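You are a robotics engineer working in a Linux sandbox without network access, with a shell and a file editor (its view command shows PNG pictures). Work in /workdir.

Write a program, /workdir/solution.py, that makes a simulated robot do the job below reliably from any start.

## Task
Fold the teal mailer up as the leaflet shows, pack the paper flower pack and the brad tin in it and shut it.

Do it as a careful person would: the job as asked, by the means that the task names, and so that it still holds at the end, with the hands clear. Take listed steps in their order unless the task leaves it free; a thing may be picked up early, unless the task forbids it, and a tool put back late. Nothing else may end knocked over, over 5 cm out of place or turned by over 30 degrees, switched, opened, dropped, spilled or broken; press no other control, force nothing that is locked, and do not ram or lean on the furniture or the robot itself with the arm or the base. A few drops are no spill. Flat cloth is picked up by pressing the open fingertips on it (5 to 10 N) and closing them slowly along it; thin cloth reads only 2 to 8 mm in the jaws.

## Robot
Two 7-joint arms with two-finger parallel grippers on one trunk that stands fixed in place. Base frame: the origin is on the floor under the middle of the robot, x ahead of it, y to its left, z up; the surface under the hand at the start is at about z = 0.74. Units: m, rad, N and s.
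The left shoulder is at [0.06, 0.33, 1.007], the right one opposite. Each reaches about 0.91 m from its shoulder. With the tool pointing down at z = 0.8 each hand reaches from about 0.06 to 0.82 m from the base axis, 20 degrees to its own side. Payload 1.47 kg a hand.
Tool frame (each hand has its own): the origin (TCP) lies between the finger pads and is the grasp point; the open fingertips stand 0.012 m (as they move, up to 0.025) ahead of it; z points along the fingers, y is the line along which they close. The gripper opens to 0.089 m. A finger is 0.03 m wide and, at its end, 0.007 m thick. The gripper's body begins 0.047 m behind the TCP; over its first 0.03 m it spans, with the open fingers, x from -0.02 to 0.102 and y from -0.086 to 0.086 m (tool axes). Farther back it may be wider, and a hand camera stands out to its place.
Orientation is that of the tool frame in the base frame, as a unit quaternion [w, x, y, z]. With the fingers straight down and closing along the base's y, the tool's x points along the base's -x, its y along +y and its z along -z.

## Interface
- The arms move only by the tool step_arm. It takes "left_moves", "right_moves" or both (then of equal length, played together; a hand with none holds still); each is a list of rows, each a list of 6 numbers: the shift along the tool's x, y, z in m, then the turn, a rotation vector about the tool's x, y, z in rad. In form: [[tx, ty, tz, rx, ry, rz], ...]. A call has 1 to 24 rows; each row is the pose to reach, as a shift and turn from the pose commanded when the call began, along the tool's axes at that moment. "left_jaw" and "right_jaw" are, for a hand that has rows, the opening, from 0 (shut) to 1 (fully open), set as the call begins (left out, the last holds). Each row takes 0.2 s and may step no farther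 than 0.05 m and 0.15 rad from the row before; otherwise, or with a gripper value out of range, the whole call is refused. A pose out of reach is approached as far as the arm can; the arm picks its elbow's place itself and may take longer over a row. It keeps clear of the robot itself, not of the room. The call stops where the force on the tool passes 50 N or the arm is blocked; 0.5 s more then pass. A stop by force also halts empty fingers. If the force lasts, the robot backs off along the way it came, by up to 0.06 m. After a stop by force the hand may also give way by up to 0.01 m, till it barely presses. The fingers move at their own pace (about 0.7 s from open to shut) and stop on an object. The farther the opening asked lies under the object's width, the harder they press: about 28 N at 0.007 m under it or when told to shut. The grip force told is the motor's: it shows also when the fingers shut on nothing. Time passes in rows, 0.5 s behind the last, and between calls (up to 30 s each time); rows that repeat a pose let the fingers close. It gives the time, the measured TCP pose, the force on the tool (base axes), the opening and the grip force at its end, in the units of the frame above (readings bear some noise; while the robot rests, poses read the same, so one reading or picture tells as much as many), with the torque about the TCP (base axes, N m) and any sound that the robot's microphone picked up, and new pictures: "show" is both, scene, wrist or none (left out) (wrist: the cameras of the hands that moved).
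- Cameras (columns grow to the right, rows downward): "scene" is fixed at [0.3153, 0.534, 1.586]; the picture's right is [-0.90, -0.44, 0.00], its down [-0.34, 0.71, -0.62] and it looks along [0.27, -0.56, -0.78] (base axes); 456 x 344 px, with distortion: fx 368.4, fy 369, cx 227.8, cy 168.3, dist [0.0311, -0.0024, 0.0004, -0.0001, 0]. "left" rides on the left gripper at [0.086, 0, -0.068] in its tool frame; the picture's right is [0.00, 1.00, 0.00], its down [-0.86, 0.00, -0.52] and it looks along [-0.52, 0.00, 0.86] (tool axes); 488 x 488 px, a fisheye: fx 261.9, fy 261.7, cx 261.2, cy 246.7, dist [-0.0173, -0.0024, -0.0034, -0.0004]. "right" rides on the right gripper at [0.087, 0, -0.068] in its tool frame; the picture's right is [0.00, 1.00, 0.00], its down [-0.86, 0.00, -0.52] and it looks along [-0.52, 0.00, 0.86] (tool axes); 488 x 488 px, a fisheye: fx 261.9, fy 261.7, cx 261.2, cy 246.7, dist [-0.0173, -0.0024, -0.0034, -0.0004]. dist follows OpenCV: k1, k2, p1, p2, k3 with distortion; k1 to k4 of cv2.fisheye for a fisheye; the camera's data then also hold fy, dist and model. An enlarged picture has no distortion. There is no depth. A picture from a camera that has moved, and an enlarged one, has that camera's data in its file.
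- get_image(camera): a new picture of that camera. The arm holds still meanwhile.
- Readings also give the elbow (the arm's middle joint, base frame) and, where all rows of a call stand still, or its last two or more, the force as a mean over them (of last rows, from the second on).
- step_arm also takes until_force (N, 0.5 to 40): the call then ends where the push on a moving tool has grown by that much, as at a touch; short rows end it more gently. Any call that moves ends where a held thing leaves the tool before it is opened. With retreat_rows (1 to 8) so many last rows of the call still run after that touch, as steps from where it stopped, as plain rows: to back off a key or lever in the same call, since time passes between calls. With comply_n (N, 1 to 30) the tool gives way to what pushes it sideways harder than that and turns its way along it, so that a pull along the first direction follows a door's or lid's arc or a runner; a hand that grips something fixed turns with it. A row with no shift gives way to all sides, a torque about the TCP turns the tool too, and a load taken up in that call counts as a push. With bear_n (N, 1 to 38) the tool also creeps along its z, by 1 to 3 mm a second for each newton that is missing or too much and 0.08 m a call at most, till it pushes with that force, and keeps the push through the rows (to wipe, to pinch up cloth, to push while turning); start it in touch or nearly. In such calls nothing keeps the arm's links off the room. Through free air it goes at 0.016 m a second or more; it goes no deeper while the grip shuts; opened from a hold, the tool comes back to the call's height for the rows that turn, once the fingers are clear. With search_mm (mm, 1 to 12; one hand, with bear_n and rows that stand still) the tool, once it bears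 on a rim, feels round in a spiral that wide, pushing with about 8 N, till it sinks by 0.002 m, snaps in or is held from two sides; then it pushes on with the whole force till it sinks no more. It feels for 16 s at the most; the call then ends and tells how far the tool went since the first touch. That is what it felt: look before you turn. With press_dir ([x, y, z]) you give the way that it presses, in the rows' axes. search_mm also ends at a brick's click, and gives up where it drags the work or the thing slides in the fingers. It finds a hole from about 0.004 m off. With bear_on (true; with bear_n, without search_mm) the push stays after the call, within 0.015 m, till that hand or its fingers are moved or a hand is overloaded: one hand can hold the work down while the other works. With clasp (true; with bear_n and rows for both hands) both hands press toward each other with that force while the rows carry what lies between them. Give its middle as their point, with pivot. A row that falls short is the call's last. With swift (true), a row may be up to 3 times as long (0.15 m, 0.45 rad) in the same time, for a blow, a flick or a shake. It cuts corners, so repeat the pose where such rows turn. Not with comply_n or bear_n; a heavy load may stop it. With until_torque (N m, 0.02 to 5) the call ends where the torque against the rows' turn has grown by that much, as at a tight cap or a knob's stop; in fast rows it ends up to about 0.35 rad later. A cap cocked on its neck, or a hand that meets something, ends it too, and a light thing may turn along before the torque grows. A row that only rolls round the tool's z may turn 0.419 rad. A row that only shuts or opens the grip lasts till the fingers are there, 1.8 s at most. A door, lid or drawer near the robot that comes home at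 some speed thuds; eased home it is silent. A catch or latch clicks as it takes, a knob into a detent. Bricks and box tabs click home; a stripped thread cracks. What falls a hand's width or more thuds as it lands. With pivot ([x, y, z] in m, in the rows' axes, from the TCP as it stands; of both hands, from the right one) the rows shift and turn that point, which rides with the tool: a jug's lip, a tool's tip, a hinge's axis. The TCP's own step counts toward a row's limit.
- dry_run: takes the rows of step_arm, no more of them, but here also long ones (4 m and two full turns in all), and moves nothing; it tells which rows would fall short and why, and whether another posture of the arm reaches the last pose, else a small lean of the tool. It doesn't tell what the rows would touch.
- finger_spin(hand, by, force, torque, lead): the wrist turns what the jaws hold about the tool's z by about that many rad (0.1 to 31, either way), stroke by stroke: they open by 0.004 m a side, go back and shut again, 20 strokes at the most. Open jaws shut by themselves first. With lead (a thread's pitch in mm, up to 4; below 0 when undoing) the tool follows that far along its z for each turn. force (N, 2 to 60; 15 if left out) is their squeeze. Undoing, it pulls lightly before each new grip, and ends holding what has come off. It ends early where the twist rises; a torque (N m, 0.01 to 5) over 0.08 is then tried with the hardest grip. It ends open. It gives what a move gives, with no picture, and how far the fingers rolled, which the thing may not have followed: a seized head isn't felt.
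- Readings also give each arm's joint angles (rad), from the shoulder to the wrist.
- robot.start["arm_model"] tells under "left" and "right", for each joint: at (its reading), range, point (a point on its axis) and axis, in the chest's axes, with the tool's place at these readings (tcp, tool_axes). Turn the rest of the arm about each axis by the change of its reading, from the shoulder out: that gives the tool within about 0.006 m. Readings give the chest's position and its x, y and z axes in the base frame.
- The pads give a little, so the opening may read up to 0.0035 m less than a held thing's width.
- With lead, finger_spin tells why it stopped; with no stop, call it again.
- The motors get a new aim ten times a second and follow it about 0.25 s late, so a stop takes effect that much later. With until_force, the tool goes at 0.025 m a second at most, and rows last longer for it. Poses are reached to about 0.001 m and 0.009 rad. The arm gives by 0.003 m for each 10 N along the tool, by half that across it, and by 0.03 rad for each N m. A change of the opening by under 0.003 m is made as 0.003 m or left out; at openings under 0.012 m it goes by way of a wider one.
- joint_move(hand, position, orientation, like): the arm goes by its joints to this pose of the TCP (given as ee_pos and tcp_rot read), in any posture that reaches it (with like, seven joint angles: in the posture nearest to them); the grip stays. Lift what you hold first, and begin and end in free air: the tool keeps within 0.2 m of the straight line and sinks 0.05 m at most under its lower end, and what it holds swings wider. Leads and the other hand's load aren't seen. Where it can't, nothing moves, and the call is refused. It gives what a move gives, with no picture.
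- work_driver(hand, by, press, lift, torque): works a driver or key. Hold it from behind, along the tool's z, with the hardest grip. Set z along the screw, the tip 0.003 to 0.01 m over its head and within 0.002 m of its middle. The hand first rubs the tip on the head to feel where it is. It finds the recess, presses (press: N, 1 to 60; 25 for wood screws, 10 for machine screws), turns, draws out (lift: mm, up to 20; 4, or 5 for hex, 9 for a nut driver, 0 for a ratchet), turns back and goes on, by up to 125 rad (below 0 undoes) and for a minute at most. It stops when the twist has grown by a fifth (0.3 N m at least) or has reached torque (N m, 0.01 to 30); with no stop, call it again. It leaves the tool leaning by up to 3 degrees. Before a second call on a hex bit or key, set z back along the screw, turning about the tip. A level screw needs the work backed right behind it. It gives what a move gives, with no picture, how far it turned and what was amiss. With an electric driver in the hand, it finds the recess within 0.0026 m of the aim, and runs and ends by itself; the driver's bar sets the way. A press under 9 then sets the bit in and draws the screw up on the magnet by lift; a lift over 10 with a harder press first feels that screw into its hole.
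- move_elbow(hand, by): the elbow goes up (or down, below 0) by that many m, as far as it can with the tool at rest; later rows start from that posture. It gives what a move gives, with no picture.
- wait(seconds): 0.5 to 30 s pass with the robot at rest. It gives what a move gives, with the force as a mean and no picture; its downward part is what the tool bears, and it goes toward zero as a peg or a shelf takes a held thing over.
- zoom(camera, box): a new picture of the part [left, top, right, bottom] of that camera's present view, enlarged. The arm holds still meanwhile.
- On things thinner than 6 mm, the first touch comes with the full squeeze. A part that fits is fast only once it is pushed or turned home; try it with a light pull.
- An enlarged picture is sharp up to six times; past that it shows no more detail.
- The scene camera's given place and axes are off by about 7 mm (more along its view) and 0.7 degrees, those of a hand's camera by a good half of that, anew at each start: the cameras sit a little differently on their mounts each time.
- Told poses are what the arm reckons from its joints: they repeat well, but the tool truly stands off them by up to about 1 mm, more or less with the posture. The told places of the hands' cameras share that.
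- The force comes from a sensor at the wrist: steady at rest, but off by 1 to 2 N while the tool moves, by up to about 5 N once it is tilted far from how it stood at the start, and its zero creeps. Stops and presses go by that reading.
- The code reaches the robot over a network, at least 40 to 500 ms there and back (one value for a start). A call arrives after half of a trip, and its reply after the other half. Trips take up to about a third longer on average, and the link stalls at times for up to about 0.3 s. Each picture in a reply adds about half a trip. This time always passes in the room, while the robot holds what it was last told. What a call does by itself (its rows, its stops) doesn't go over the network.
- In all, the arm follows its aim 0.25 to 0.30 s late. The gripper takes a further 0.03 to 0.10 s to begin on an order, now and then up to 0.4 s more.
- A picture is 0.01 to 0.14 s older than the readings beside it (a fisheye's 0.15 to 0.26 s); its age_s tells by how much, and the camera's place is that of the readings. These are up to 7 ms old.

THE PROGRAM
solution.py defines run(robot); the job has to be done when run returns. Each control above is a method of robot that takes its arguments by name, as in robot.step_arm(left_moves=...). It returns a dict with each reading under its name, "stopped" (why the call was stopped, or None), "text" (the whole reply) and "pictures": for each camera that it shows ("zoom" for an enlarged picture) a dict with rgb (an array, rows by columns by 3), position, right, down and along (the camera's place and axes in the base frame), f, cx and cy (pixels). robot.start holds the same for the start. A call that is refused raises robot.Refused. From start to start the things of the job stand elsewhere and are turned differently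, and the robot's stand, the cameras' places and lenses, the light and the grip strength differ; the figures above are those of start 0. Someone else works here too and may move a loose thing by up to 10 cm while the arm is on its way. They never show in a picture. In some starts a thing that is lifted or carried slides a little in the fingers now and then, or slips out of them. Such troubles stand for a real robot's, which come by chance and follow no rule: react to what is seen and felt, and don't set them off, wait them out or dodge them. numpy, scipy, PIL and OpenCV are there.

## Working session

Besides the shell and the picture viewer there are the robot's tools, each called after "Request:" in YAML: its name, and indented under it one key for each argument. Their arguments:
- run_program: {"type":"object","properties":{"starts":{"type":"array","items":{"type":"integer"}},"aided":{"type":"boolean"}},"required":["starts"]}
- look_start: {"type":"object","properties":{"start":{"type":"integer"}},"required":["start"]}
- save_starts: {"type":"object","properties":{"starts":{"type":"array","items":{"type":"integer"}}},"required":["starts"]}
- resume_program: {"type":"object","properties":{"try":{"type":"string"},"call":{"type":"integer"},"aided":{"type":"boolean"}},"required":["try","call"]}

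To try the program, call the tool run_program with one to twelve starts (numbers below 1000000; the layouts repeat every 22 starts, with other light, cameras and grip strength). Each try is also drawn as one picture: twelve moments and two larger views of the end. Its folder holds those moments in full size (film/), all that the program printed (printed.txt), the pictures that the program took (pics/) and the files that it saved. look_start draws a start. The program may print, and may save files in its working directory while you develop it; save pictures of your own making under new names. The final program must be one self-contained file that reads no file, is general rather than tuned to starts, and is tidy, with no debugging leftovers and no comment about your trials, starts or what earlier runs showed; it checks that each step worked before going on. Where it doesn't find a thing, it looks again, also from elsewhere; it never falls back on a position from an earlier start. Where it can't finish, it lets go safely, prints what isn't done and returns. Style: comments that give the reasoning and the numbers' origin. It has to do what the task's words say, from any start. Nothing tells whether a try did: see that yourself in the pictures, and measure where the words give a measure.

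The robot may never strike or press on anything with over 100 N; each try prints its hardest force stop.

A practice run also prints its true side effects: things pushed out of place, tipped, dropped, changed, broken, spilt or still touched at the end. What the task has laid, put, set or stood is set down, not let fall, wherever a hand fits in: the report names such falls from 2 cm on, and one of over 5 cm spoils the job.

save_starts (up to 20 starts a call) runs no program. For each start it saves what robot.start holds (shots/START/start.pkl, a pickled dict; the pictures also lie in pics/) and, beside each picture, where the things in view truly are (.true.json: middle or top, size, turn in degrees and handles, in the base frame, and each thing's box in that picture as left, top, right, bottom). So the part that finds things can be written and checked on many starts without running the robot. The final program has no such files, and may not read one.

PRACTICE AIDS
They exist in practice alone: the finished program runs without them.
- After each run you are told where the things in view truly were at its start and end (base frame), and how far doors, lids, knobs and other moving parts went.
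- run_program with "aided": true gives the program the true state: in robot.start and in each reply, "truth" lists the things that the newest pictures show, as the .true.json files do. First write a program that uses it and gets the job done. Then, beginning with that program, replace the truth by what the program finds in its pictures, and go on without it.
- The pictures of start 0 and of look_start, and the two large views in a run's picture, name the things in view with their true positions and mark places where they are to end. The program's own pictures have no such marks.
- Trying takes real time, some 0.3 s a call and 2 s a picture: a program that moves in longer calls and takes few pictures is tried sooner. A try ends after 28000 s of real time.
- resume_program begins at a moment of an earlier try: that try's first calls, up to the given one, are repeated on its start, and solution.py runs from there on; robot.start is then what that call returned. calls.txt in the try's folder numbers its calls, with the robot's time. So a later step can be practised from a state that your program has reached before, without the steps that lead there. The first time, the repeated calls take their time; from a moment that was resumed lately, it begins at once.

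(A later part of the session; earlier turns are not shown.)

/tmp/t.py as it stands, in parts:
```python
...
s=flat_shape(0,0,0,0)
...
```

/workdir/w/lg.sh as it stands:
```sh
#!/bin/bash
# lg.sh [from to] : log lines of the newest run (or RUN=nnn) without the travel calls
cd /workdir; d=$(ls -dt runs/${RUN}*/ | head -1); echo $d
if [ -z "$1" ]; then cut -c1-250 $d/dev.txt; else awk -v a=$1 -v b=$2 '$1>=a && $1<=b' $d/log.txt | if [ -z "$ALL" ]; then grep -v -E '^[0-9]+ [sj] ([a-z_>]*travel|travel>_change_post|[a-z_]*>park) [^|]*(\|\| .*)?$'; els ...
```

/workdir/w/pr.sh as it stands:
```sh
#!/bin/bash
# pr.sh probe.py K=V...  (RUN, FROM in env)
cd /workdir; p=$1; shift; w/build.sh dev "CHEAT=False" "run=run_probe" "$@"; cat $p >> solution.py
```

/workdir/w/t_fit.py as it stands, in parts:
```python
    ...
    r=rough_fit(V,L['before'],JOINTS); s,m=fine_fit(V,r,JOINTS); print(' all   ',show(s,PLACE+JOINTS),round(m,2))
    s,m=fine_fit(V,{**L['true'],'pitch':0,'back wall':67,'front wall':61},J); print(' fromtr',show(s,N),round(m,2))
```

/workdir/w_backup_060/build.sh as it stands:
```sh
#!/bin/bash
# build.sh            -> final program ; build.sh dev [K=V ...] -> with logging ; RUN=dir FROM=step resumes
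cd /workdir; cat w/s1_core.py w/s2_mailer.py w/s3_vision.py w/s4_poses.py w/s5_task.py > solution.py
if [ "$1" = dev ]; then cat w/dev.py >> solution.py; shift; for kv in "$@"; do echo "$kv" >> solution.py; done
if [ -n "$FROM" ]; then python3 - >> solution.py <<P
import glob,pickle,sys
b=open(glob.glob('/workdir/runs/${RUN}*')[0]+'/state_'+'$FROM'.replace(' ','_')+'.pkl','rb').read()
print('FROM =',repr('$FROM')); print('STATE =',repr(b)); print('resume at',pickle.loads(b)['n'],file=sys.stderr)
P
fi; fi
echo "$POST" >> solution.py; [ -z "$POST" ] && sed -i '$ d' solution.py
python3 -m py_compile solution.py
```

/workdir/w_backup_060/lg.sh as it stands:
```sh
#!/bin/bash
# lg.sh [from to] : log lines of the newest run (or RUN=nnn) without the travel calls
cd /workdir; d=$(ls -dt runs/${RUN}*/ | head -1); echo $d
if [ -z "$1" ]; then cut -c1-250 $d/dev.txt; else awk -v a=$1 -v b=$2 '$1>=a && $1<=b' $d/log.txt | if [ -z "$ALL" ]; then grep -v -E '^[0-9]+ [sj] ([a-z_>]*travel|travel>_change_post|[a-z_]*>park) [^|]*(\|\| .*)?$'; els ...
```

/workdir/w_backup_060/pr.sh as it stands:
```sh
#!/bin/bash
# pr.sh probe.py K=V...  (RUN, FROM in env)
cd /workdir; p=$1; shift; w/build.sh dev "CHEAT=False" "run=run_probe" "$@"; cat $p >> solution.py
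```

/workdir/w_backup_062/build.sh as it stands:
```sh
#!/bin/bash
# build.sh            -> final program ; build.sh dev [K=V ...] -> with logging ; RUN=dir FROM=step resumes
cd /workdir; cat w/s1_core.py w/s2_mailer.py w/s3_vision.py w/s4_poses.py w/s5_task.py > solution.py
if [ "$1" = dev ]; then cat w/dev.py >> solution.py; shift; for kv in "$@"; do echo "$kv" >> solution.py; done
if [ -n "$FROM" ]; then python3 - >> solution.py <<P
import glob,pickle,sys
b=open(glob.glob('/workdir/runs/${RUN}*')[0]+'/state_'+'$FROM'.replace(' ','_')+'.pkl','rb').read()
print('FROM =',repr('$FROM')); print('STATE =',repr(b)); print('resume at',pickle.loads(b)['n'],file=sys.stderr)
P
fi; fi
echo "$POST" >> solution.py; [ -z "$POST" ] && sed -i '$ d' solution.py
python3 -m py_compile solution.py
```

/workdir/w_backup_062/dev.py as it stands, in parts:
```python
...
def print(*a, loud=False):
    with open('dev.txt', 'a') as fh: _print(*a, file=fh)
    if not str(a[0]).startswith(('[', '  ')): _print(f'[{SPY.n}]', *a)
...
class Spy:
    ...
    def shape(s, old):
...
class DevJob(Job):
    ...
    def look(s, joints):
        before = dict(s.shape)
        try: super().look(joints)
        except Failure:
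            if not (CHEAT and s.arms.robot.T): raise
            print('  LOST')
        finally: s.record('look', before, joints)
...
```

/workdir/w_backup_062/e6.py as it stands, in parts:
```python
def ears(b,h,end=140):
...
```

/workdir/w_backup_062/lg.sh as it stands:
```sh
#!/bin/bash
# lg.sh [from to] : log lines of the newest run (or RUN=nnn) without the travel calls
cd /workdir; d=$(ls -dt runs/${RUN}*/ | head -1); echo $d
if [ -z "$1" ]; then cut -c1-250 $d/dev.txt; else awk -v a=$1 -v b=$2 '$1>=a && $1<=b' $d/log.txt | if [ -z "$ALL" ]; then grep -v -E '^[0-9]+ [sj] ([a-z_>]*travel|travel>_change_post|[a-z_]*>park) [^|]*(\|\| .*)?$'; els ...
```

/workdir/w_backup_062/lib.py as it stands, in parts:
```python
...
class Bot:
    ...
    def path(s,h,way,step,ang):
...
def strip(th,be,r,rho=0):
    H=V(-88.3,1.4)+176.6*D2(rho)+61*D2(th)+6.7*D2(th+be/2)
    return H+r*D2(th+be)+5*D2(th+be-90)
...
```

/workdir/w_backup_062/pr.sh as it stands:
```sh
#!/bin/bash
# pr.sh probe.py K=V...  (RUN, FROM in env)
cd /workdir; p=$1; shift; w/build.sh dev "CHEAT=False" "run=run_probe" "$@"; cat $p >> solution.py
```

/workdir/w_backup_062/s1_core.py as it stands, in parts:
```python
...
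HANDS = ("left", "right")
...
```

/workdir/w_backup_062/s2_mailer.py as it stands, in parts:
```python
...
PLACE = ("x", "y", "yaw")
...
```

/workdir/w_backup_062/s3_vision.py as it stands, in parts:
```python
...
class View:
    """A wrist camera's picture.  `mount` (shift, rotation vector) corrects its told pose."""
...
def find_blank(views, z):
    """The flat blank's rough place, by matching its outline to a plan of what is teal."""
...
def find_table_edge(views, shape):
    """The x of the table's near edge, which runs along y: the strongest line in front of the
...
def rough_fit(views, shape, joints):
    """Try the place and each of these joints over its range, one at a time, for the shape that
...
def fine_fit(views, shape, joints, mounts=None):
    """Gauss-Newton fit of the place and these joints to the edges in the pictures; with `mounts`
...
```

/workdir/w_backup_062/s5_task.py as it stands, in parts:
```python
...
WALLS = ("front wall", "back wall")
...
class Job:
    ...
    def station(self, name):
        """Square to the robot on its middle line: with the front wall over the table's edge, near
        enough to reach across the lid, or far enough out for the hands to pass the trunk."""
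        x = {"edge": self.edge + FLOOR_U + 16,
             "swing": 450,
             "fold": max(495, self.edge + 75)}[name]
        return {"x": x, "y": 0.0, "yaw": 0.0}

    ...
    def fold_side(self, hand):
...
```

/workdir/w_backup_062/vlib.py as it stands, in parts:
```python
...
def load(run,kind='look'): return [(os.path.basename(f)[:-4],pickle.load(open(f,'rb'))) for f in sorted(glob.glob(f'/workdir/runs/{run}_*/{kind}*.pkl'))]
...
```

View /tmp/m.png

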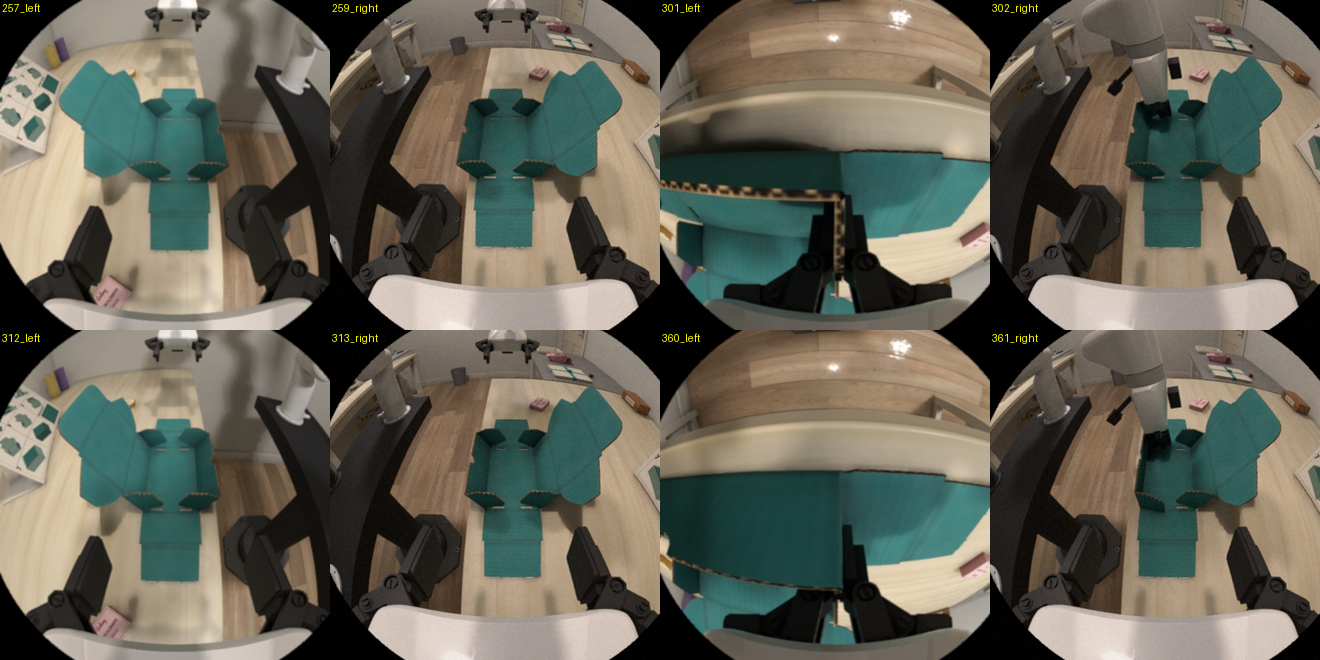

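```bash
cd /workdir/w; cat ../runs/063_start808/pics/257_left.json | head -c 600; echo; cat >> vlib.py <<'E'
import json
from PIL import Image
def show(s,names): return ' '.join(f"{''.join(w[0] for w in k.split()).upper() if ' ' in k else k}={s[k]:.1f}" for k in names)
def pic(d,name):
    j=json.load(open(f'{d}/pics/{name}.json')); j['rgb']=np.array(Image.open(f'{d}/pics/{name}.png').convert('RGB')); return j
def pics(d): return sorted(os.path.basename(f)[:-4] for f in glob.glob(d+'/pics/*.png') if not os.path.basename(f).startswith('000'))
def V_(d,names,m): return [View(n.split('_')[1],pic(d,n),m[n.split('_')[1]]) for n in names]
def replay_survey(d):
    P=pics(d); m={h:np.zeros(6) for h in HANDS}; V=V_(d,P[:4],m); s=find_blank(V[:2],740); s,match=fine_fit(V,s,(),m); return s,m,find_table_edge(V[:2],s)
E
python3 - <<'E'
from vlib import *
d='/workdir/runs/063_start808'; s,m,e=replay_survey(d); print(show(s,PLACE),m,e)
s.update({'x':e+75,'y':0,'yaw':0,'front wall':68,'back wall':62,'lid':2,**dict.fromkeys(ears('left')+ears('right'),95)})
for names in (('257_left','259_right'),('312_left','313_right'),('373_left','374_right'),('432_left','433_right')):
    V=V_(d,names,m); J=('pitch',)+WALLS+ears('right')+ears('left')
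    for J in (J,J[1:]):
        r,mm=fine_fit(V,rough_fit(V,s,J),J); print(names[0],show(r,PLACE+('pitch',)+J[-6:]),round(mm,2))
for names in (('301_left','302_right'),('360_left','361_right'),('420_left','421_right'),('479_left','480_right')):
    V=V_(d,names,m)[1:]; J=WALLS+ears('right'); r,mm=fine_fit(V,rough_fit(V,s,J),J); print(names[0],show(r,PLACE+J),round(mm,2))
E
sed -n '259,303p' ../runs/063_start808/calls.txt | tr '\n' ';'
```

```text
{"position": [0.5096, 0.2421, 1.0485], "right": [-1.0, 0.0004, 0.0006], "down": [0.0001, 0.8598, -0.5107], "along": [-0.0007, -0.5107, -0.8598], "f": 261.9, "cx": 261.2, "cy": 246.7, "fy": 261.7, "dist": [-0.0173, -0.0024, -0.0034, -0.0004], "model": "fisheye", "age_s": 0.212}
x=552.0 y=-66.5 yaw=-10.4 {'left': array([ 3.3, -2.1,  5.4,  0.2, -0.4, -0.3]), 'right': array([ 1.3,  2. , -1.5,  0. , -0.5, -0.5])} 431.0
257_left x=503.9 y=-0.1 yaw=0.1 pitch=0.6 FW=60.3 BW=57.7 RFE=89.3 RBE=90.7 LFE=89.0 LBE=90.2 0.95
257_left x=503.8 y=-0.2 yaw=0.1 pitch=0.0 FW=60.6 BW=57.1 RFE=88.5 RBE=90.8 LFE=89.8 LBE=90.1 0.95
312_left x=519.5 y=0.9 yaw=0.1 pitch=0.4 FW=60.2 BW=63.8 RFE=84.2 RBE=91.1 LFE=89.6 LBE=90.0 0.94
312_left x=519.4 y=0.9 yaw=0.1 pitch=0.0 FW=60.5 BW=63.3 RFE=84.2 RBE=91.1 LFE=89.6 LBE=90.0 0.94
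373_left x=511.6 y=0.5 yaw=-0.4 pitch=0.5 FW=60.3 BW=61.8 RFE=76.2 RBE=91.0 LFE=88.7 LBE=90.2 0.94
373_left x=511.5 y=0.4 yaw=-0.4 pitch=0.0 FW=60.6 BW=61.3 RFE=76.5 RBE=91.1 LFE=89.2 LBE=90.2 0.94
432_left x=512.1 y=0.6 yaw=-0.3 pitch=0.4 FW=60.2 BW=60.5 RFE=76.6 RBE=90.4 LFE=88.9 LBE=89.8 0.96
432_left x=512.0 y=0.6 yaw=-0.3 pitch=0.0 FW=60.5 BW=60.0 RFE=76.9 RBE=90.4 LFE=89.2 LBE=89.8 0.96
301_left x=519.6 y=1.4 yaw=-0.1 FW=60.3 BW=63.4 RFE=84.6 RBE=91.5 0.87
360_left x=511.8 y=1.0 yaw=-0.5 FW=88.2 BW=61.2 RFE=77.2 RBE=91.2 0.87
420_left x=512.0 y=1.1 yaw=-0.4 FW=87.6 BW=60.0 RFE=77.6 RBE=90.6 0.86
479_left x=511.1 y=0.8 yaw=-0.0 FW=83.7 BW=88.1 RFE=78.2 RBE=91.7 0.82
259 479.1 s get_image;260 480.5 s step_arm;261 482.0 s step_arm;262 483.5 s step_arm;263 485.0 s step_arm;264 488.0 s step_arm;265 490.2 s joint_move;266 491.7 s joint_move;267 492.6 s joint_move;268 494.3 s step_arm;269 494.5 s get_image;270 494.7 s get_image;271 498.0 s step_arm;272 499.7 s joint_move;273 500.7 s joint_move;274 502.4 s step_arm;275 502.5 s get_image;276 502.8 s get_image;277 505.4 s step_arm;278 506.8 s joint_move;279 508.2 s joint_move;280 509.5 s joint_move;281 510.9 s joint_move;282 512.3 s joint_move;283 513.7 s joint_move;284 515.1 s joint_move;285 516.5 s joint_move;286 518.8 s step_arm;287 522.7 s step_arm;288 524.6 s step_arm;289 526.9 s step_arm;290 528.0 s step_arm;291 530.2 s step_arm;292 531.6 s joint_move;293 533.8 s joint_move;294 537.1 s step_arm;295 539.6 s step_arm;296 543.7 s step_arm;297 545.7 s step_arm;298 547.2 s step_arm;299 549.2 s step_arm;300 550.6 s joint_move;301 552.0 s joint_move;302 553.3 s joint_move;303 554.7 s joint_move;
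```

```bash
cd /workdir; cat > w/p_roll.py <<'E'


def probe(job):
    job.shape.update(job.station('fold')); job.shape.update({'front wall':88,'back wall':88,'pitch':0,'right outer wall':0,'right wall top':0,'right inner wall':0})
    job.arms.holding.add('left'); job.square_walls=lambda h: None; job.back_wall_error=lambda *a: 0
    job.fold_side('right'); print('heard', job.arms.heard); job.look(WALLS+strip('right'))
E
RUN=064_start707 FROM='right side wall locked' w/pr.sh w/p_roll.py
```

```text
resume at 248
```

Request:
resume_program:
  try: "064_start707"
  call: 351
  aided: true

```text
start 707: the program ran to its end; ended at 715 s after 42 calls; force stops 0; side effects: none; picture: runs/065_start707/film.png
truly, at the start (base frame, m): teal mailer middle [0.556, -0.163, 0.741], turned -101.0 degrees; paper flower pack middle [0.634, 0.274, 0.749], turned -11.0 degrees; teal mailer inside top [0.56, -0.164, 0.743], turned -101.0 degrees; brad tin middle [0.655, -0.373, 0.749], turned 40.0 degrees; teal mailer right front ear middle [0.454, -0.254, 0.741], turned to -0.0 degrees (shut 90.0, open 0.0); teal mailer front wall middle [0.474, -0.148, 0.741], turned to 0.0 degrees (shut 90.0, open 0.0); teal mailer right outer wall middle [0.533, -0.28, 0.741], turned to -0.0 degrees (shut 90.0, open 0.0); teal mailer left front ear middle [0.495, -0.041, 0.741], turned to -0.0 degrees (shut 90.0, open 0.0); teal mailer right wall top middle [0.527, -0.314, 0.741], turned to 0.0 degrees (shut 90.0, open 0.0); teal mailer right inner wall middle [0.521, -0.346, 0.741], turned to 0.0 degrees (shut 90.0, open 0.0); teal mailer left inner wall middle [0.591, 0.019, 0.741], turned to 0.0 degrees (shut 90.0, open 0.0); teal mailer left wall top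 middle [0.585, -0.013, 0.741], turned to 0.0 degrees (shut 90.0, open 0.0); teal mailer left outer wall middle [0.578, -0.046, 0.741], turned to -0.0 degrees (shut 90.0, open 0.0); teal mailer right back ear middle [0.617, -0.285, 0.741], turned to 0.0 degrees (shut 90.0, open 0.0); teal mailer back wall middle [0.639, -0.179, 0.741], turned to -0.0 degrees (shut 90.0, open 0.0)
truly, at the end (base frame, m): teal mailer middle [0.508, 0.001, 0.741], turned -90.0 degrees; paper flower pack middle [0.641, 0.314, 0.749], turned -120.0 degrees; teal mailer inside top [0.512, 0.001, 0.743], turned -90.0 degrees; brad tin middle [0.655, -0.373, 0.749], turned 40.0 degrees; teal mailer right wall top middle [0.508, -0.127, 0.792], turned to 35.2 degrees (shut 90.0, open 0.0); teal mailer right inner wall middle [0.508, -0.1, 0.808], turned to 69.7 degrees (shut 90.0, open 0.0); teal mailer left lid wing middle [0.605, 0.1, 0.846], turned to 0.1 degrees (shut 90.0, open 0.0); teal mailer right lid wing middle [0.604, -0.098, 0.846], turned to 0.4 degrees (shut 90.0, open 0.0); teal mailer left inner wall middle [0.509, 0.187, 0.743], turned to 0.5 degrees (shut 90.0, open 0.0); teal mailer right outer wall middle [0.508, -0.107, 0.765], turned to 50.2 degrees (shut 90.0, open 0.0); teal mailer left wall top middle [0.509, 0.154, 0.742], turned to 0.9 degrees (shut 90.0, open 0.0); teal mailer left back ear middle [0.552, 0.086, 0.777], turned to 89.9 degrees (shut 90.0, open 0.0); teal mailer right back ear middle [0.551, -0.084, 0.777], turned to 89.0 degrees (shut 90.0, open 0.0); teal mailer left front ear middle [0.462, 0.086, 0.778], turned to 89.5 degrees (shut 90.0, open 0.0); teal mailer right front ear middle [0.461, -0.084, 0.778], turned to 89.9 degrees (shut 90.0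, open 0.0); teal mailer left outer wall middle [0.509, 0.12, 0.742], turned to 0.5 degrees (shut 90.0, open 0.0)
truly, parts that move: teal mailer right front ear turns from 90 (shut) to 0 (open) degrees: -0 at the start, -0 to 172 on the way, 89.9 at the end; teal mailer front wall turns from 90 (shut) to 0 (open) degrees: 0 at the start, -0.1 to 94.5 on the way, 61 at the end; teal mailer right outer wall turns from 90 (shut) to 0 (open) degrees: -0 at the start, -0 to 90.4 on the way, 50.2 at the end; teal mailer left front ear turns from 90 (shut) to 0 (open) degrees: -0 at the start, -0.1 to 172 on the way, 89.5 at the end; teal mailer right wall top turns from 90 (shut) to 0 (open) degrees: 0 at the start, 0 to 63 on the way, 35.2 at the end; teal mailer right inner wall turns from 90 (shut) to 0 (open) degrees: 0 at the start, 0 to 122 on the way, 69.7 at the end; teal mailer left inner wall turns from 90 (shut) to 0 (open) degrees: 0 at the start, 0 to 0.6 on the way, 0.5 at the end; teal mailer left wall top turns from 90 (shut) to 0 (open) degrees: 0 at the start, 0 to 1.1 on the way, 0.9 at the end
[28] heard
```

Request:
resume_program:
  try: "064_start707"
  call: 287
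  aided: true

```text
start 707: the program ran to its end; ended at 604 s after 41 calls; force stops 0; side effects: none; picture: runs/066_start707/film.png
truly, at the start (base frame, m): teal mailer middle [0.556, -0.163, 0.741], turned -101.0 degrees; paper flower pack middle [0.634, 0.274, 0.749], turned -11.0 degrees; teal mailer inside top [0.56, -0.164, 0.743], turned -101.0 degrees; brad tin middle [0.655, -0.373, 0.749], turned 40.0 degrees; teal mailer right front ear middle [0.454, -0.254, 0.741], turned to -0.0 degrees (shut 90.0, open 0.0); teal mailer front wall middle [0.474, -0.148, 0.741], turned to 0.0 degrees (shut 90.0, open 0.0); teal mailer right outer wall middle [0.533, -0.28, 0.741], turned to -0.0 degrees (shut 90.0, open 0.0); teal mailer left front ear middle [0.495, -0.041, 0.741], turned to -0.0 degrees (shut 90.0, open 0.0); teal mailer right wall top middle [0.527, -0.314, 0.741], turned to 0.0 degrees (shut 90.0, open 0.0); teal mailer right inner wall middle [0.521, -0.346, 0.741], turned to 0.0 degrees (shut 90.0, open 0.0); teal mailer left inner wall middle [0.591, 0.019, 0.741], turned to 0.0 degrees (shut 90.0, open 0.0); teal mailer left wall top middle [0.585, -0.013, 0.741], turned to 0.0 degrees (shut 90.0, open 0.0); teal mailer left outer wall middle [0.578, -0.046, 0.741], turned to -0.0 degrees (shut 90.0, open 0.0); teal mailer right back ear middle [0.617, -0.285, 0.741], turned to 0.0 degrees (shut 90.0, open 0.0); teal mailer back wall middle [0.639, -0.179, 0.741], turned to -0.0 degrees (shut 90.0, open 0.0)
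truly, at the end (base frame, m): teal mailer middle [0.509, 0.001, 0.741], turned -90.0 degrees; paper flower pack middle [0.641, 0.314, 0.749], turned -120.0 degrees; teal mailer inside top [0.513, 0.001, 0.743], turned -90.0 degrees; brad tin middle [0.655, -0.373, 0.749], turned 40.0 degrees; teal mailer left lid wing middle [0.566, 0.1, 0.855], turned to 0.1 degrees (shut 90.0, open 0.0); teal mailer right lid wing middle [0.566, -0.099, 0.855], turned to 0.4 degrees (shut 90.0, open 0.0); teal mailer right wall top middle [0.509, -0.085, 0.803], turned to 86.4 degrees (shut 90.0, open 0.0); teal mailer left inner wall middle [0.509, 0.187, 0.743], turned to 0.2 degrees (shut 90.0, open 0.0); teal mailer left wall top middle [0.509, 0.153, 0.742], turned to 0.4 degrees (shut 90.0, open 0.0); teal mailer right outer wall middle [0.509, -0.088, 0.772], turned to 89.5 degrees (shut 90.0, open 0.0); teal mailer right inner wall middle [0.509, -0.081, 0.773], turned to 92.9 degrees (shut 90.0, open 0.0); teal mailer left back ear middle [0.54, 0.085, 0.772], turned to 90.0 degrees (shut 90.0, open 0.0); teal mailer right back ear middle [0.54, -0.085, 0.772], turned to 89.4 degrees (shut 90.0, open 0.0); teal mailer left front ear middle [0.479, 0.086, 0.771], turned to 89.5 degrees (shut 90.0, open 0.0); teal mailer left outer wall middle [0.509, 0.12, 0.742], turned to 0.7 degrees (shut 90.0, open 0.0); teal mailer tuck flap middle [0.567, 0.0, 0.933], turned to -0.0 degrees (shut 90.0, open 0.0)
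truly, parts that move: teal mailer right front ear turns from 90 (shut) to 0 (open) degrees: -0 at the start, -0 to 172 on the way, 89.5 at the end; teal mailer front wall turns from 90 (shut) to 0 (open) degrees: 0 at the start, -0.1 to 94.5 on the way, 89.7 at the end; teal mailer right outer wall turns from 90 (shut) to 0 (open) degrees: -0 at the start, -0 to 90.4 on the way, 89.5 at the end; teal mailer left front ear turns from 90 (shut) to 0 (open) degrees: -0 at the start, -0.1 to 172 on the way, 89.5 at the end; teal mailer right wall top turns from 90 (shut) to 0 (open) degrees: 0 at the start, 0 to 92.2 on the way, 86.4 at the end; teal mailer right inner wall turns from 90 (shut) to 0 (open) degrees: 0 at the start, 0 to 109.8 on the way, 92.9 at the end; teal mailer left inner wall turns from 90 (shut) to 0 (open) degrees: 0 at the start, 0 to 0.2 on the way, 0.2 at the end; teal mailer left wall top turns from 90 (shut) to 0 (open) degrees: 0 at the start, 0 to 0.4 on the way, 0.4 at the end
[27] heard heard: click, click
```

```bash
cd /workdir; for r in 066 065; do RUN=$r W=240 w/lg.sh 8 28 | sed -E 's/ (LIW|LWT|LOW|lid|flap|LW|RW|LFE|LBE|RFE)=[0-9]+//g; s/ L\[[^]]*\] F\[[^]]*\] g[0-9.]+ e[0-9.]+//; s/s (probe>)?//' | cut -c1-150; done
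```

```text
runs/066_start707/
10 fold_side || M(509,4,0,t14) FW=90 BW=84
11 fold_side R[-16. -202. 38.6] F[-0.1 -1.1 -2.5] g35.6 e0.4 || M(509,4,0,t14) FW=90 BW=84
12 fold_side R[-15.8 -174.6 65.4] F[-0.3 -1.7 -3.2] g35.6 e0.3 || M(509,1,0,t0) FW=90 BW=84 RIW=6 RWT=7 ROW=44
13 fold_side R[-15.4 -79.1 82.1] F[0.5 -2.1 0.4] g35.6 e0.5 || M(509,2,0,t0) FW=90 RBE=90 RIW=13 RWT=26 ROW=90
14 fold_side R[-15.8 -73.5 62.3] F[0.2 -0.4 1.8] g36.0 e1.8 || M(509,1,0,t0) FW=90 RBE=90 RIW=12 RWT=63 ROW=90
15 fold_side R[-15.1 -71.8 8.2] F[-0.2 -0.3 3.9] g35.6 e1.1 || M(509,1,0,t0) FW=90 BW=84 RBE=90 RIW=62 RWT=92 ROW=90
16 fold_side R[-15.8 -75.4 8.2] F[0.6 0.3 0.3] g26.8 e0.6 || M(509,1,0,t0) FW=90 BW=84 RBE=89 RIW=71 RWT=92 ROW=89
17 fold_side R[-15.9 -79.2 8.6] F[0.8 1.7 1.7] g20.4 e0.7 | stopped in row 4 (right hand): the held thing left the tool; the commanded pose is now the
18 fold_side R[-16.2 -79.8 8.7] F[0.7 1.6 0.5] g20.0 e0.2 || M(509,0,0,t0) FW=90 BW=84 RBE=89 RIW=90 RWT=79 ROW=89
19 fold_side R[-15.9 -83.6 9.4] F[0.2 1.8 3.3] g11.2 e0.9 || M(509,0,0,t0) FW=90 BW=84 RBE=90 RIW=108 RWT=70 ROW=90
20 fold_side R[-15.7 -84.9 9.1] F[1.1 2.4 3.] g9.2 e0.9 || M(509,0,0,t0) FW=90 BW=84 RBE=90 RIW=110 RWT=70 ROW=90
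21 fold_side>set_jaws R[-16.2 -85.7 8.9] F[0.4 0.1 0.4] g24.4 e0.5 || M(509,1,0,t0) FW=90 BW=84 RBE=90 RIW=104 RWT=75 ROW=90
22 fold_side>lift_off R[-16.3 -86. 78.2] F[0.5 0. 0.4] g24.4 e0.6 || M(509,1,0,t0) FW=90 RBE=90 RIW=104 RWT=75 ROW=90
23 fold_side>set_jaws R[-16. -85.9 78.7] F[0.6 -0.2 0.4] g0.0 e0.5 || M(509,1,0,t0) FW=90 RBE=90 RIW=104 RWT=76 ROW=90
24 fold_side R[-16.2 -80.6 63.1] F[-3.9 -0.3 18.2] g0.0 e9.7 | heard: click, click || M(509,1,0,t0) FW=90 RBE=90 RIW=94 RWT=86 ROW=90
25 fold_side R[-15.9 -85.4 90.5] F[0.4 0.1 0.2] g0.0 e0.7 || M(509,1,0,t0) FW=90 RBE=89 RIW=93 RWT=86 ROW=90
26 unpinch>set_jaws || M(509,1,0,t0) FW=90 RBE=89 RIW=93 RWT=86 ROW=90
27 fold_side>unpinch || M(509,1,0,t0) FW=90 RBE=89 RIW=93 RWT=86 ROW=90
runs/065_start707/
10 fold_side || M(509,4,0,t14) FW=91 BW=78
11 fold_side R[-16.4 -201.8 38.] F[-0.2 -1.4 -2.2] g36.4 e0.8 || M(508,4,0,t14) FW=91 BW=78
12 fold_side R[-16.1 -174.2 65.3] F[0.1 -1.6 -2.6] g36.4 e0.4 || M(509,1,0,t0) FW=91 BW=78 RIW=6 RWT=7 ROW=44
13 fold_side R[-16.3 -78.9 81.9] F[-0.1 -2.3 0.5] g36.4 e0.3 || M(508,2,0,t0) FW=91 BW=78 RBE=90 RIW=13 RWT=27 ROW=90
14 fold_side R[-15.8 -74.8 62.5] F[1.4 -0.3 1.8] g36.9 e1.3 || M(508,1,0,t0) FW=91 RBE=92 RIW=14 RWT=63 ROW=89
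15 fold_side R[-15.9 -71.4 8.7] F[0.6 0.5 2.9] g36.9 e1.2 || M(508,1,0,t0) FW=91 BW=78 RBE=89 RIW=94 RWT=62 ROW=89
16 fold_side R[-16.3 -75.6 8.2] F[0.1 -0.6 0.7] g27.2 e0.4 || M(508,1,0,t1) FW=91 BW=78 RBE=89 RIW=106 RWT=56 ROW=89
17 fold_side R[-15.9 -79.6 8.6] F[0.3 0.2 0.5] g20.4 e0.4 || M(508,0,0,t1) FW=91 BW=78 RBE=89 RIW=113 RWT=56 ROW=90
18 fold_side R[-16. -83.5 9.] F[0.4 0.3 0.6] g12.0 e0.6 || M(508,0,0,t1) FW=91 BW=79 RBE=90 RIW=122 RWT=55 ROW=90
19 fold_side R[-15.8 -85.5 8.3] F[0.2 0.7 0.7] g9.2 e0.2 || M(509,0,0,t1) FW=91 BW=79 RBE=90 RIW=122 RWT=57 ROW=90
20 fold_side>set_jaws R[-15.5 -84.7 9.1] F[0.1 1.7 0.1] g24.0 e1.1 || M(508,0,0,t1) FW=91 BW=79 RBE=90 RIW=120 RWT=51 ROW=90
21 fold_side>lift_off R[-15.8 -85.3 78.5] F[0.4 -0.2 0.8] g23.6 e0.3 || M(508,1,0,t1) FW=91 RBE=87 RIW=73 RWT=35 ROW=53
22 fold_side>set_jaws R[-15.8 -85.4 78.4] F[0.2 -0.5 0.7] g0.0 e0.2 || M(508,1,0,t1) FW=91 RBE=87 RIW=70 RWT=35 ROW=51
23 fold_side R[-15.3 -78.5 65.] F[-1.7 1. 21.6] g0.0 e12.0 || M(508,1,0,t0) FW=91 RBE=95 RIW=79 RWT=38 ROW=55
24 fold_side R[-15.8 -84.9 90.] F[0.3 -0.5 0.6] g0.0 e0.2 || M(508,1,0,t0) FW=91 RBE=89 RIW=70 RWT=35 ROW=52
25 fold_side R[-15.9 -78.5 65.] F[-4. 1.5 24.] g0.0 e13.5 || M(508,1,0,t0) FW=91 RBE=96 RIW=79 RWT=38 ROW=53
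26 fold_side R[-16.1 -85.4 89.4] F[0.3 -0.1 0.7] g0.0 e0.7 || M(508,1,0,t0) FW=91 RBE=89 RIW=70 RWT=35 ROW=50
27 unpinch>set_jaws || M(508,1,0,t0) FW=61 BW=67 RBE=89 RIW=70 RWT=35 ROW=50
28 fold_side>unpinch || M(508,1,0,t0) FW=61 RBE=89 RIW=70 RWT=35 ROW=50
```

```bash
cd /workdir; RUN=064_start303 FROM='right side wall locked' w/pr.sh w/p_roll.py
```

```text
resume at 267
```

Request:
resume_program:
  try: "064_start303"
  call: 364
  aided: true

```text
start 303: the program ran to its end; ended at 784 s after 43 calls; force stops 0; side effects: none; picture: runs/067_start303/film.png
truly, at the start (base frame, m): teal mailer middle [0.565, -0.209, 0.741], turned -72.0 degrees; paper flower pack middle [0.541, 0.163, 0.749], turned 57.0 degrees; teal mailer inside top [0.568, -0.208, 0.743], turned -72.0 degrees; brad tin middle [0.546, -0.395, 0.749], turned -18.0 degrees; teal mailer left inner wall middle [0.508, -0.032, 0.741], turned to 0.0 degrees (shut 90.0, open 0.0); teal mailer left wall top middle [0.518, -0.063, 0.741], turned to 0.0 degrees (shut 90.0, open 0.0); teal mailer left outer wall middle [0.528, -0.096, 0.741], turned to -0.0 degrees (shut 90.0, open 0.0); teal mailer left front ear middle [0.453, -0.131, 0.741], turned to -0.0 degrees (shut 90.0, open 0.0); teal mailer left back ear middle [0.61, -0.08, 0.741], turned to 0.0 degrees (shut 90.0, open 0.0); teal mailer right front ear middle [0.519, -0.337, 0.741], turned to -0.0 degrees (shut 90.0, open 0.0); teal mailer front wall middle [0.485, -0.234, 0.741], turned to 0.0 degrees (shut 90.0, open 0.0); teal mailer left lid wing middle [0.693, -0.063, 0.741], turned to 0.0 degrees (shut 90.0, open 0.0); teal mailer right outer wall middle [0.601, -0.322, 0.741], turned to -0.0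 degrees (shut 90.0, open 0.0); teal mailer right wall top middle [0.611, -0.354, 0.741], turned to 0.0 degrees (shut 90.0, open 0.0); teal mailer back wall middle [0.645, -0.183, 0.741], turned to -0.0 degrees (shut 90.0, open 0.0); teal mailer right inner wall middle [0.621, -0.386, 0.741], turned to 0.0 degrees (shut 90.0, open 0.0)
truly, at the end (base frame, m): teal mailer middle [0.496, 0.0, 0.741], turned -90.0 degrees; paper flower pack middle [0.611, 0.313, 0.749], turned 60.0 degrees; teal mailer inside top [0.5, 0.0, 0.743], turned -90.0 degrees; brad tin middle [0.61, -0.469, 0.749], turned -18.0 degrees; teal mailer left lid wing middle [0.592, 0.1, 0.847], turned to 0.2 degrees (shut 90.0, open 0.0); teal mailer right lid wing middle [0.592, -0.099, 0.847], turned to 0.1 degrees (shut 90.0, open 0.0); teal mailer right wall top middle [0.496, -0.127, 0.792], turned to 42.2 degrees (shut 90.0, open 0.0); teal mailer right inner wall middle [0.496, -0.1, 0.809], turned to 60.8 degrees (shut 90.0, open 0.0); teal mailer left inner wall middle [0.496, 0.186, 0.743], turned to -0.0 degrees (shut 90.0, open 0.0); teal mailer right outer wall middle [0.496, -0.108, 0.765], turned to 49.9 degrees (shut 90.0, open 0.0); teal mailer left wall top middle [0.496, 0.153, 0.742], turned to 0.2 degrees (shut 90.0, open 0.0); teal mailer right back ear middle [0.539, -0.086, 0.777], turned to 87.6 degrees (shut 90.0, open 0.0); teal mailer left back ear middle [0.539, 0.085, 0.777], turned to 89.9 degrees (shut 90.0, open 0.0); teal mailer right front ear middle [0.449, -0.085, 0.778], turned to 89.4 degrees (shut 90.0, open 0.0); teal mailer left front ear middle [0.449, 0.085, 0.778], turned to 89.8 degrees (shut 90.0, open 0.0); teal mailer left outer wall middle [0.496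, 0.119, 0.742], turned to 0.6 degrees (shut 90.0, open 0.0)
truly, parts that move: teal mailer left inner wall turns from 90 (shut) to 0 (open) degrees: 0 at the start, 0 to 0 on the way, -0 at the end; teal mailer left wall top turns from 90 (shut) to 0 (open) degrees: 0 at the start, 0 to 0.2 on the way, 0.2 at the end; teal mailer left outer wall turns from 90 (shut) to 0 (open) degrees: -0 at the start, -1.4 to 14.4 on the way, 0.6 at the end; teal mailer left front ear turns from 90 (shut) to 0 (open) degrees: -0 at the start, -0 to 172 on the way, 89.8 at the end; teal mailer left back ear turns from 90 (shut) to 0 (open) degrees: 0 at the start, -0.5 to 172 on the way, 89.9 at the end; teal mailer right front ear turns from 90 (shut) to 0 (open) degrees: -0 at the start, -0 to 172 on the way, 89.4 at the end; teal mailer front wall turns from 90 (shut) to 0 (open) degrees: 0 at the start, 0 to 90.7 on the way, 60.8 at the end; teal mailer left lid wing turns from 90 (shut) to 0 (open) degrees: 0 at the start, 0 to 0.3 on the way, 0.2 at the end
[28] heard
```

```bash
cd /workdir; W=240 w/lg.sh 12 28 | sed -E 's/ (LIW|LWT|LOW|lid|flap|LW|RW|LFE|LBE|RFE)=[0-9]+//g; s/ L\[[^]]*\] F\[[^]]*\] g[0-9.]+ e[0-9.]+//; s/s (probe>)?//' | cut -c1-150
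```

```text
runs/067_start303/
12 fold_side R[-16. -174.3 65.7] F[-0.7 -0.1 0.4] g36.3 e0.4 || M(496,0,0,t1) FW=90 BW=81 RIW=6 RWT=7 ROW=44
13 fold_side R[-16.2 -79.1 82.9] F[0. -1.2 2.5] g36.3 e1.0 || M(495,1,0,t0) FW=90 BW=81 RBE=91 RIW=13 RWT=27 ROW=90
14 fold_side R[-15.7 -74.8 62.2] F[-0.4 0.4 3.4] g36.7 e1.0 || M(496,1,0,t0) FW=90 BW=81 RBE=91 RIW=11 RWT=64 ROW=90
15 fold_side R[-15.7 -72.6 9.7] F[-1.1 -1. 4.4] g34.4 e2.0 || M(496,0,0,t0) FW=91 BW=81 RBE=92 RIW=79 RWT=76 ROW=90
16 fold_side R[-16.1 -76.3 8.2] F[0.5 -0.6 0.5] g25.2 e0.3 || M(496,1,0,t0) FW=91 BW=81 RBE=90 RIW=88 RWT=76 ROW=89
17 fold_side R[-16.1 -79.8 8.4] F[0.2 -0.2 0.2] g18.9 e0.3 || M(496,1,0,t0) FW=91 BW=81 RBE=89 RIW=96 RWT=75 ROW=89
18 fold_side R[-16.3 -84. 8.7] F[0.3 0.2 0.6] g10.7 e0.3 || M(495,1,0,t0) FW=91 BW=81 RBE=90 RIW=109 RWT=69 ROW=90
19 fold_side R[-16.6 -85.3 8.6] F[0.1 1.2 0.4] g9.2 e0.5 || M(495,0,0,t0) FW=91 BW=81 RBE=90 RIW=111 RWT=69 ROW=90
20 fold_side>set_jaws R[-16.6 -85.1 8.9] F[-0.2 1.2 0.9] g24.4 e0.7 || M(495,0,0,t0) FW=91 BW=81 RBE=89 RIW=106 RWT=65 ROW=90
21 fold_side>lift_off R[-15.5 -85.5 78.9] F[-0.7 0.4 0.3] g24.4 e0.7 || M(496,0,0,t0) FW=91 RBE=88 RIW=62 RWT=43 ROW=55
22 fold_side>set_jaws R[-15.6 -85.3 78.6] F[-0.5 0.3 0.4] g0.0 e0.5 || M(496,0,0,t0) FW=91 BW=81 RBE=88 RIW=61 RWT=42 ROW=51
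23 fold_side R[-15.9 -78.6 64.7] F[-2.9 1.6 19.] g0.0 e11.7 || M(496,0,0,t0) FW=91 BW=81 RBE=95 RIW=72 RWT=46 ROW=54
24 fold_side R[-16.6 -85. 90.2] F[0. -0.1 0.4] g0.0 e0.7 || M(496,0,0,t0) FW=91 BW=81 RBE=88 RIW=61 RWT=42 ROW=51
25 fold_side R[-15.9 -78.2 64.4] F[-4.5 2.1 23.6] g0.0 e12.9 || M(496,0,0,t0) FW=91 RBE=96 RIW=73 RWT=45 ROW=54
26 fold_side R[-16.1 -84.3 90.] F[0.3 0.2 0.1] g0.0 e0.6 || M(496,0,0,t0) FW=91 BW=81 RBE=88 RIW=61 RWT=42 ROW=50
27 unpinch>set_jaws || M(496,0,0,t0) FW=61 BW=67 RBE=88 RIW=61 RWT=42 ROW=50
28 fold_side>unpinch || M(496,0,0,t0) FW=61 RBE=88 RIW=61 RWT=42 ROW=50
```

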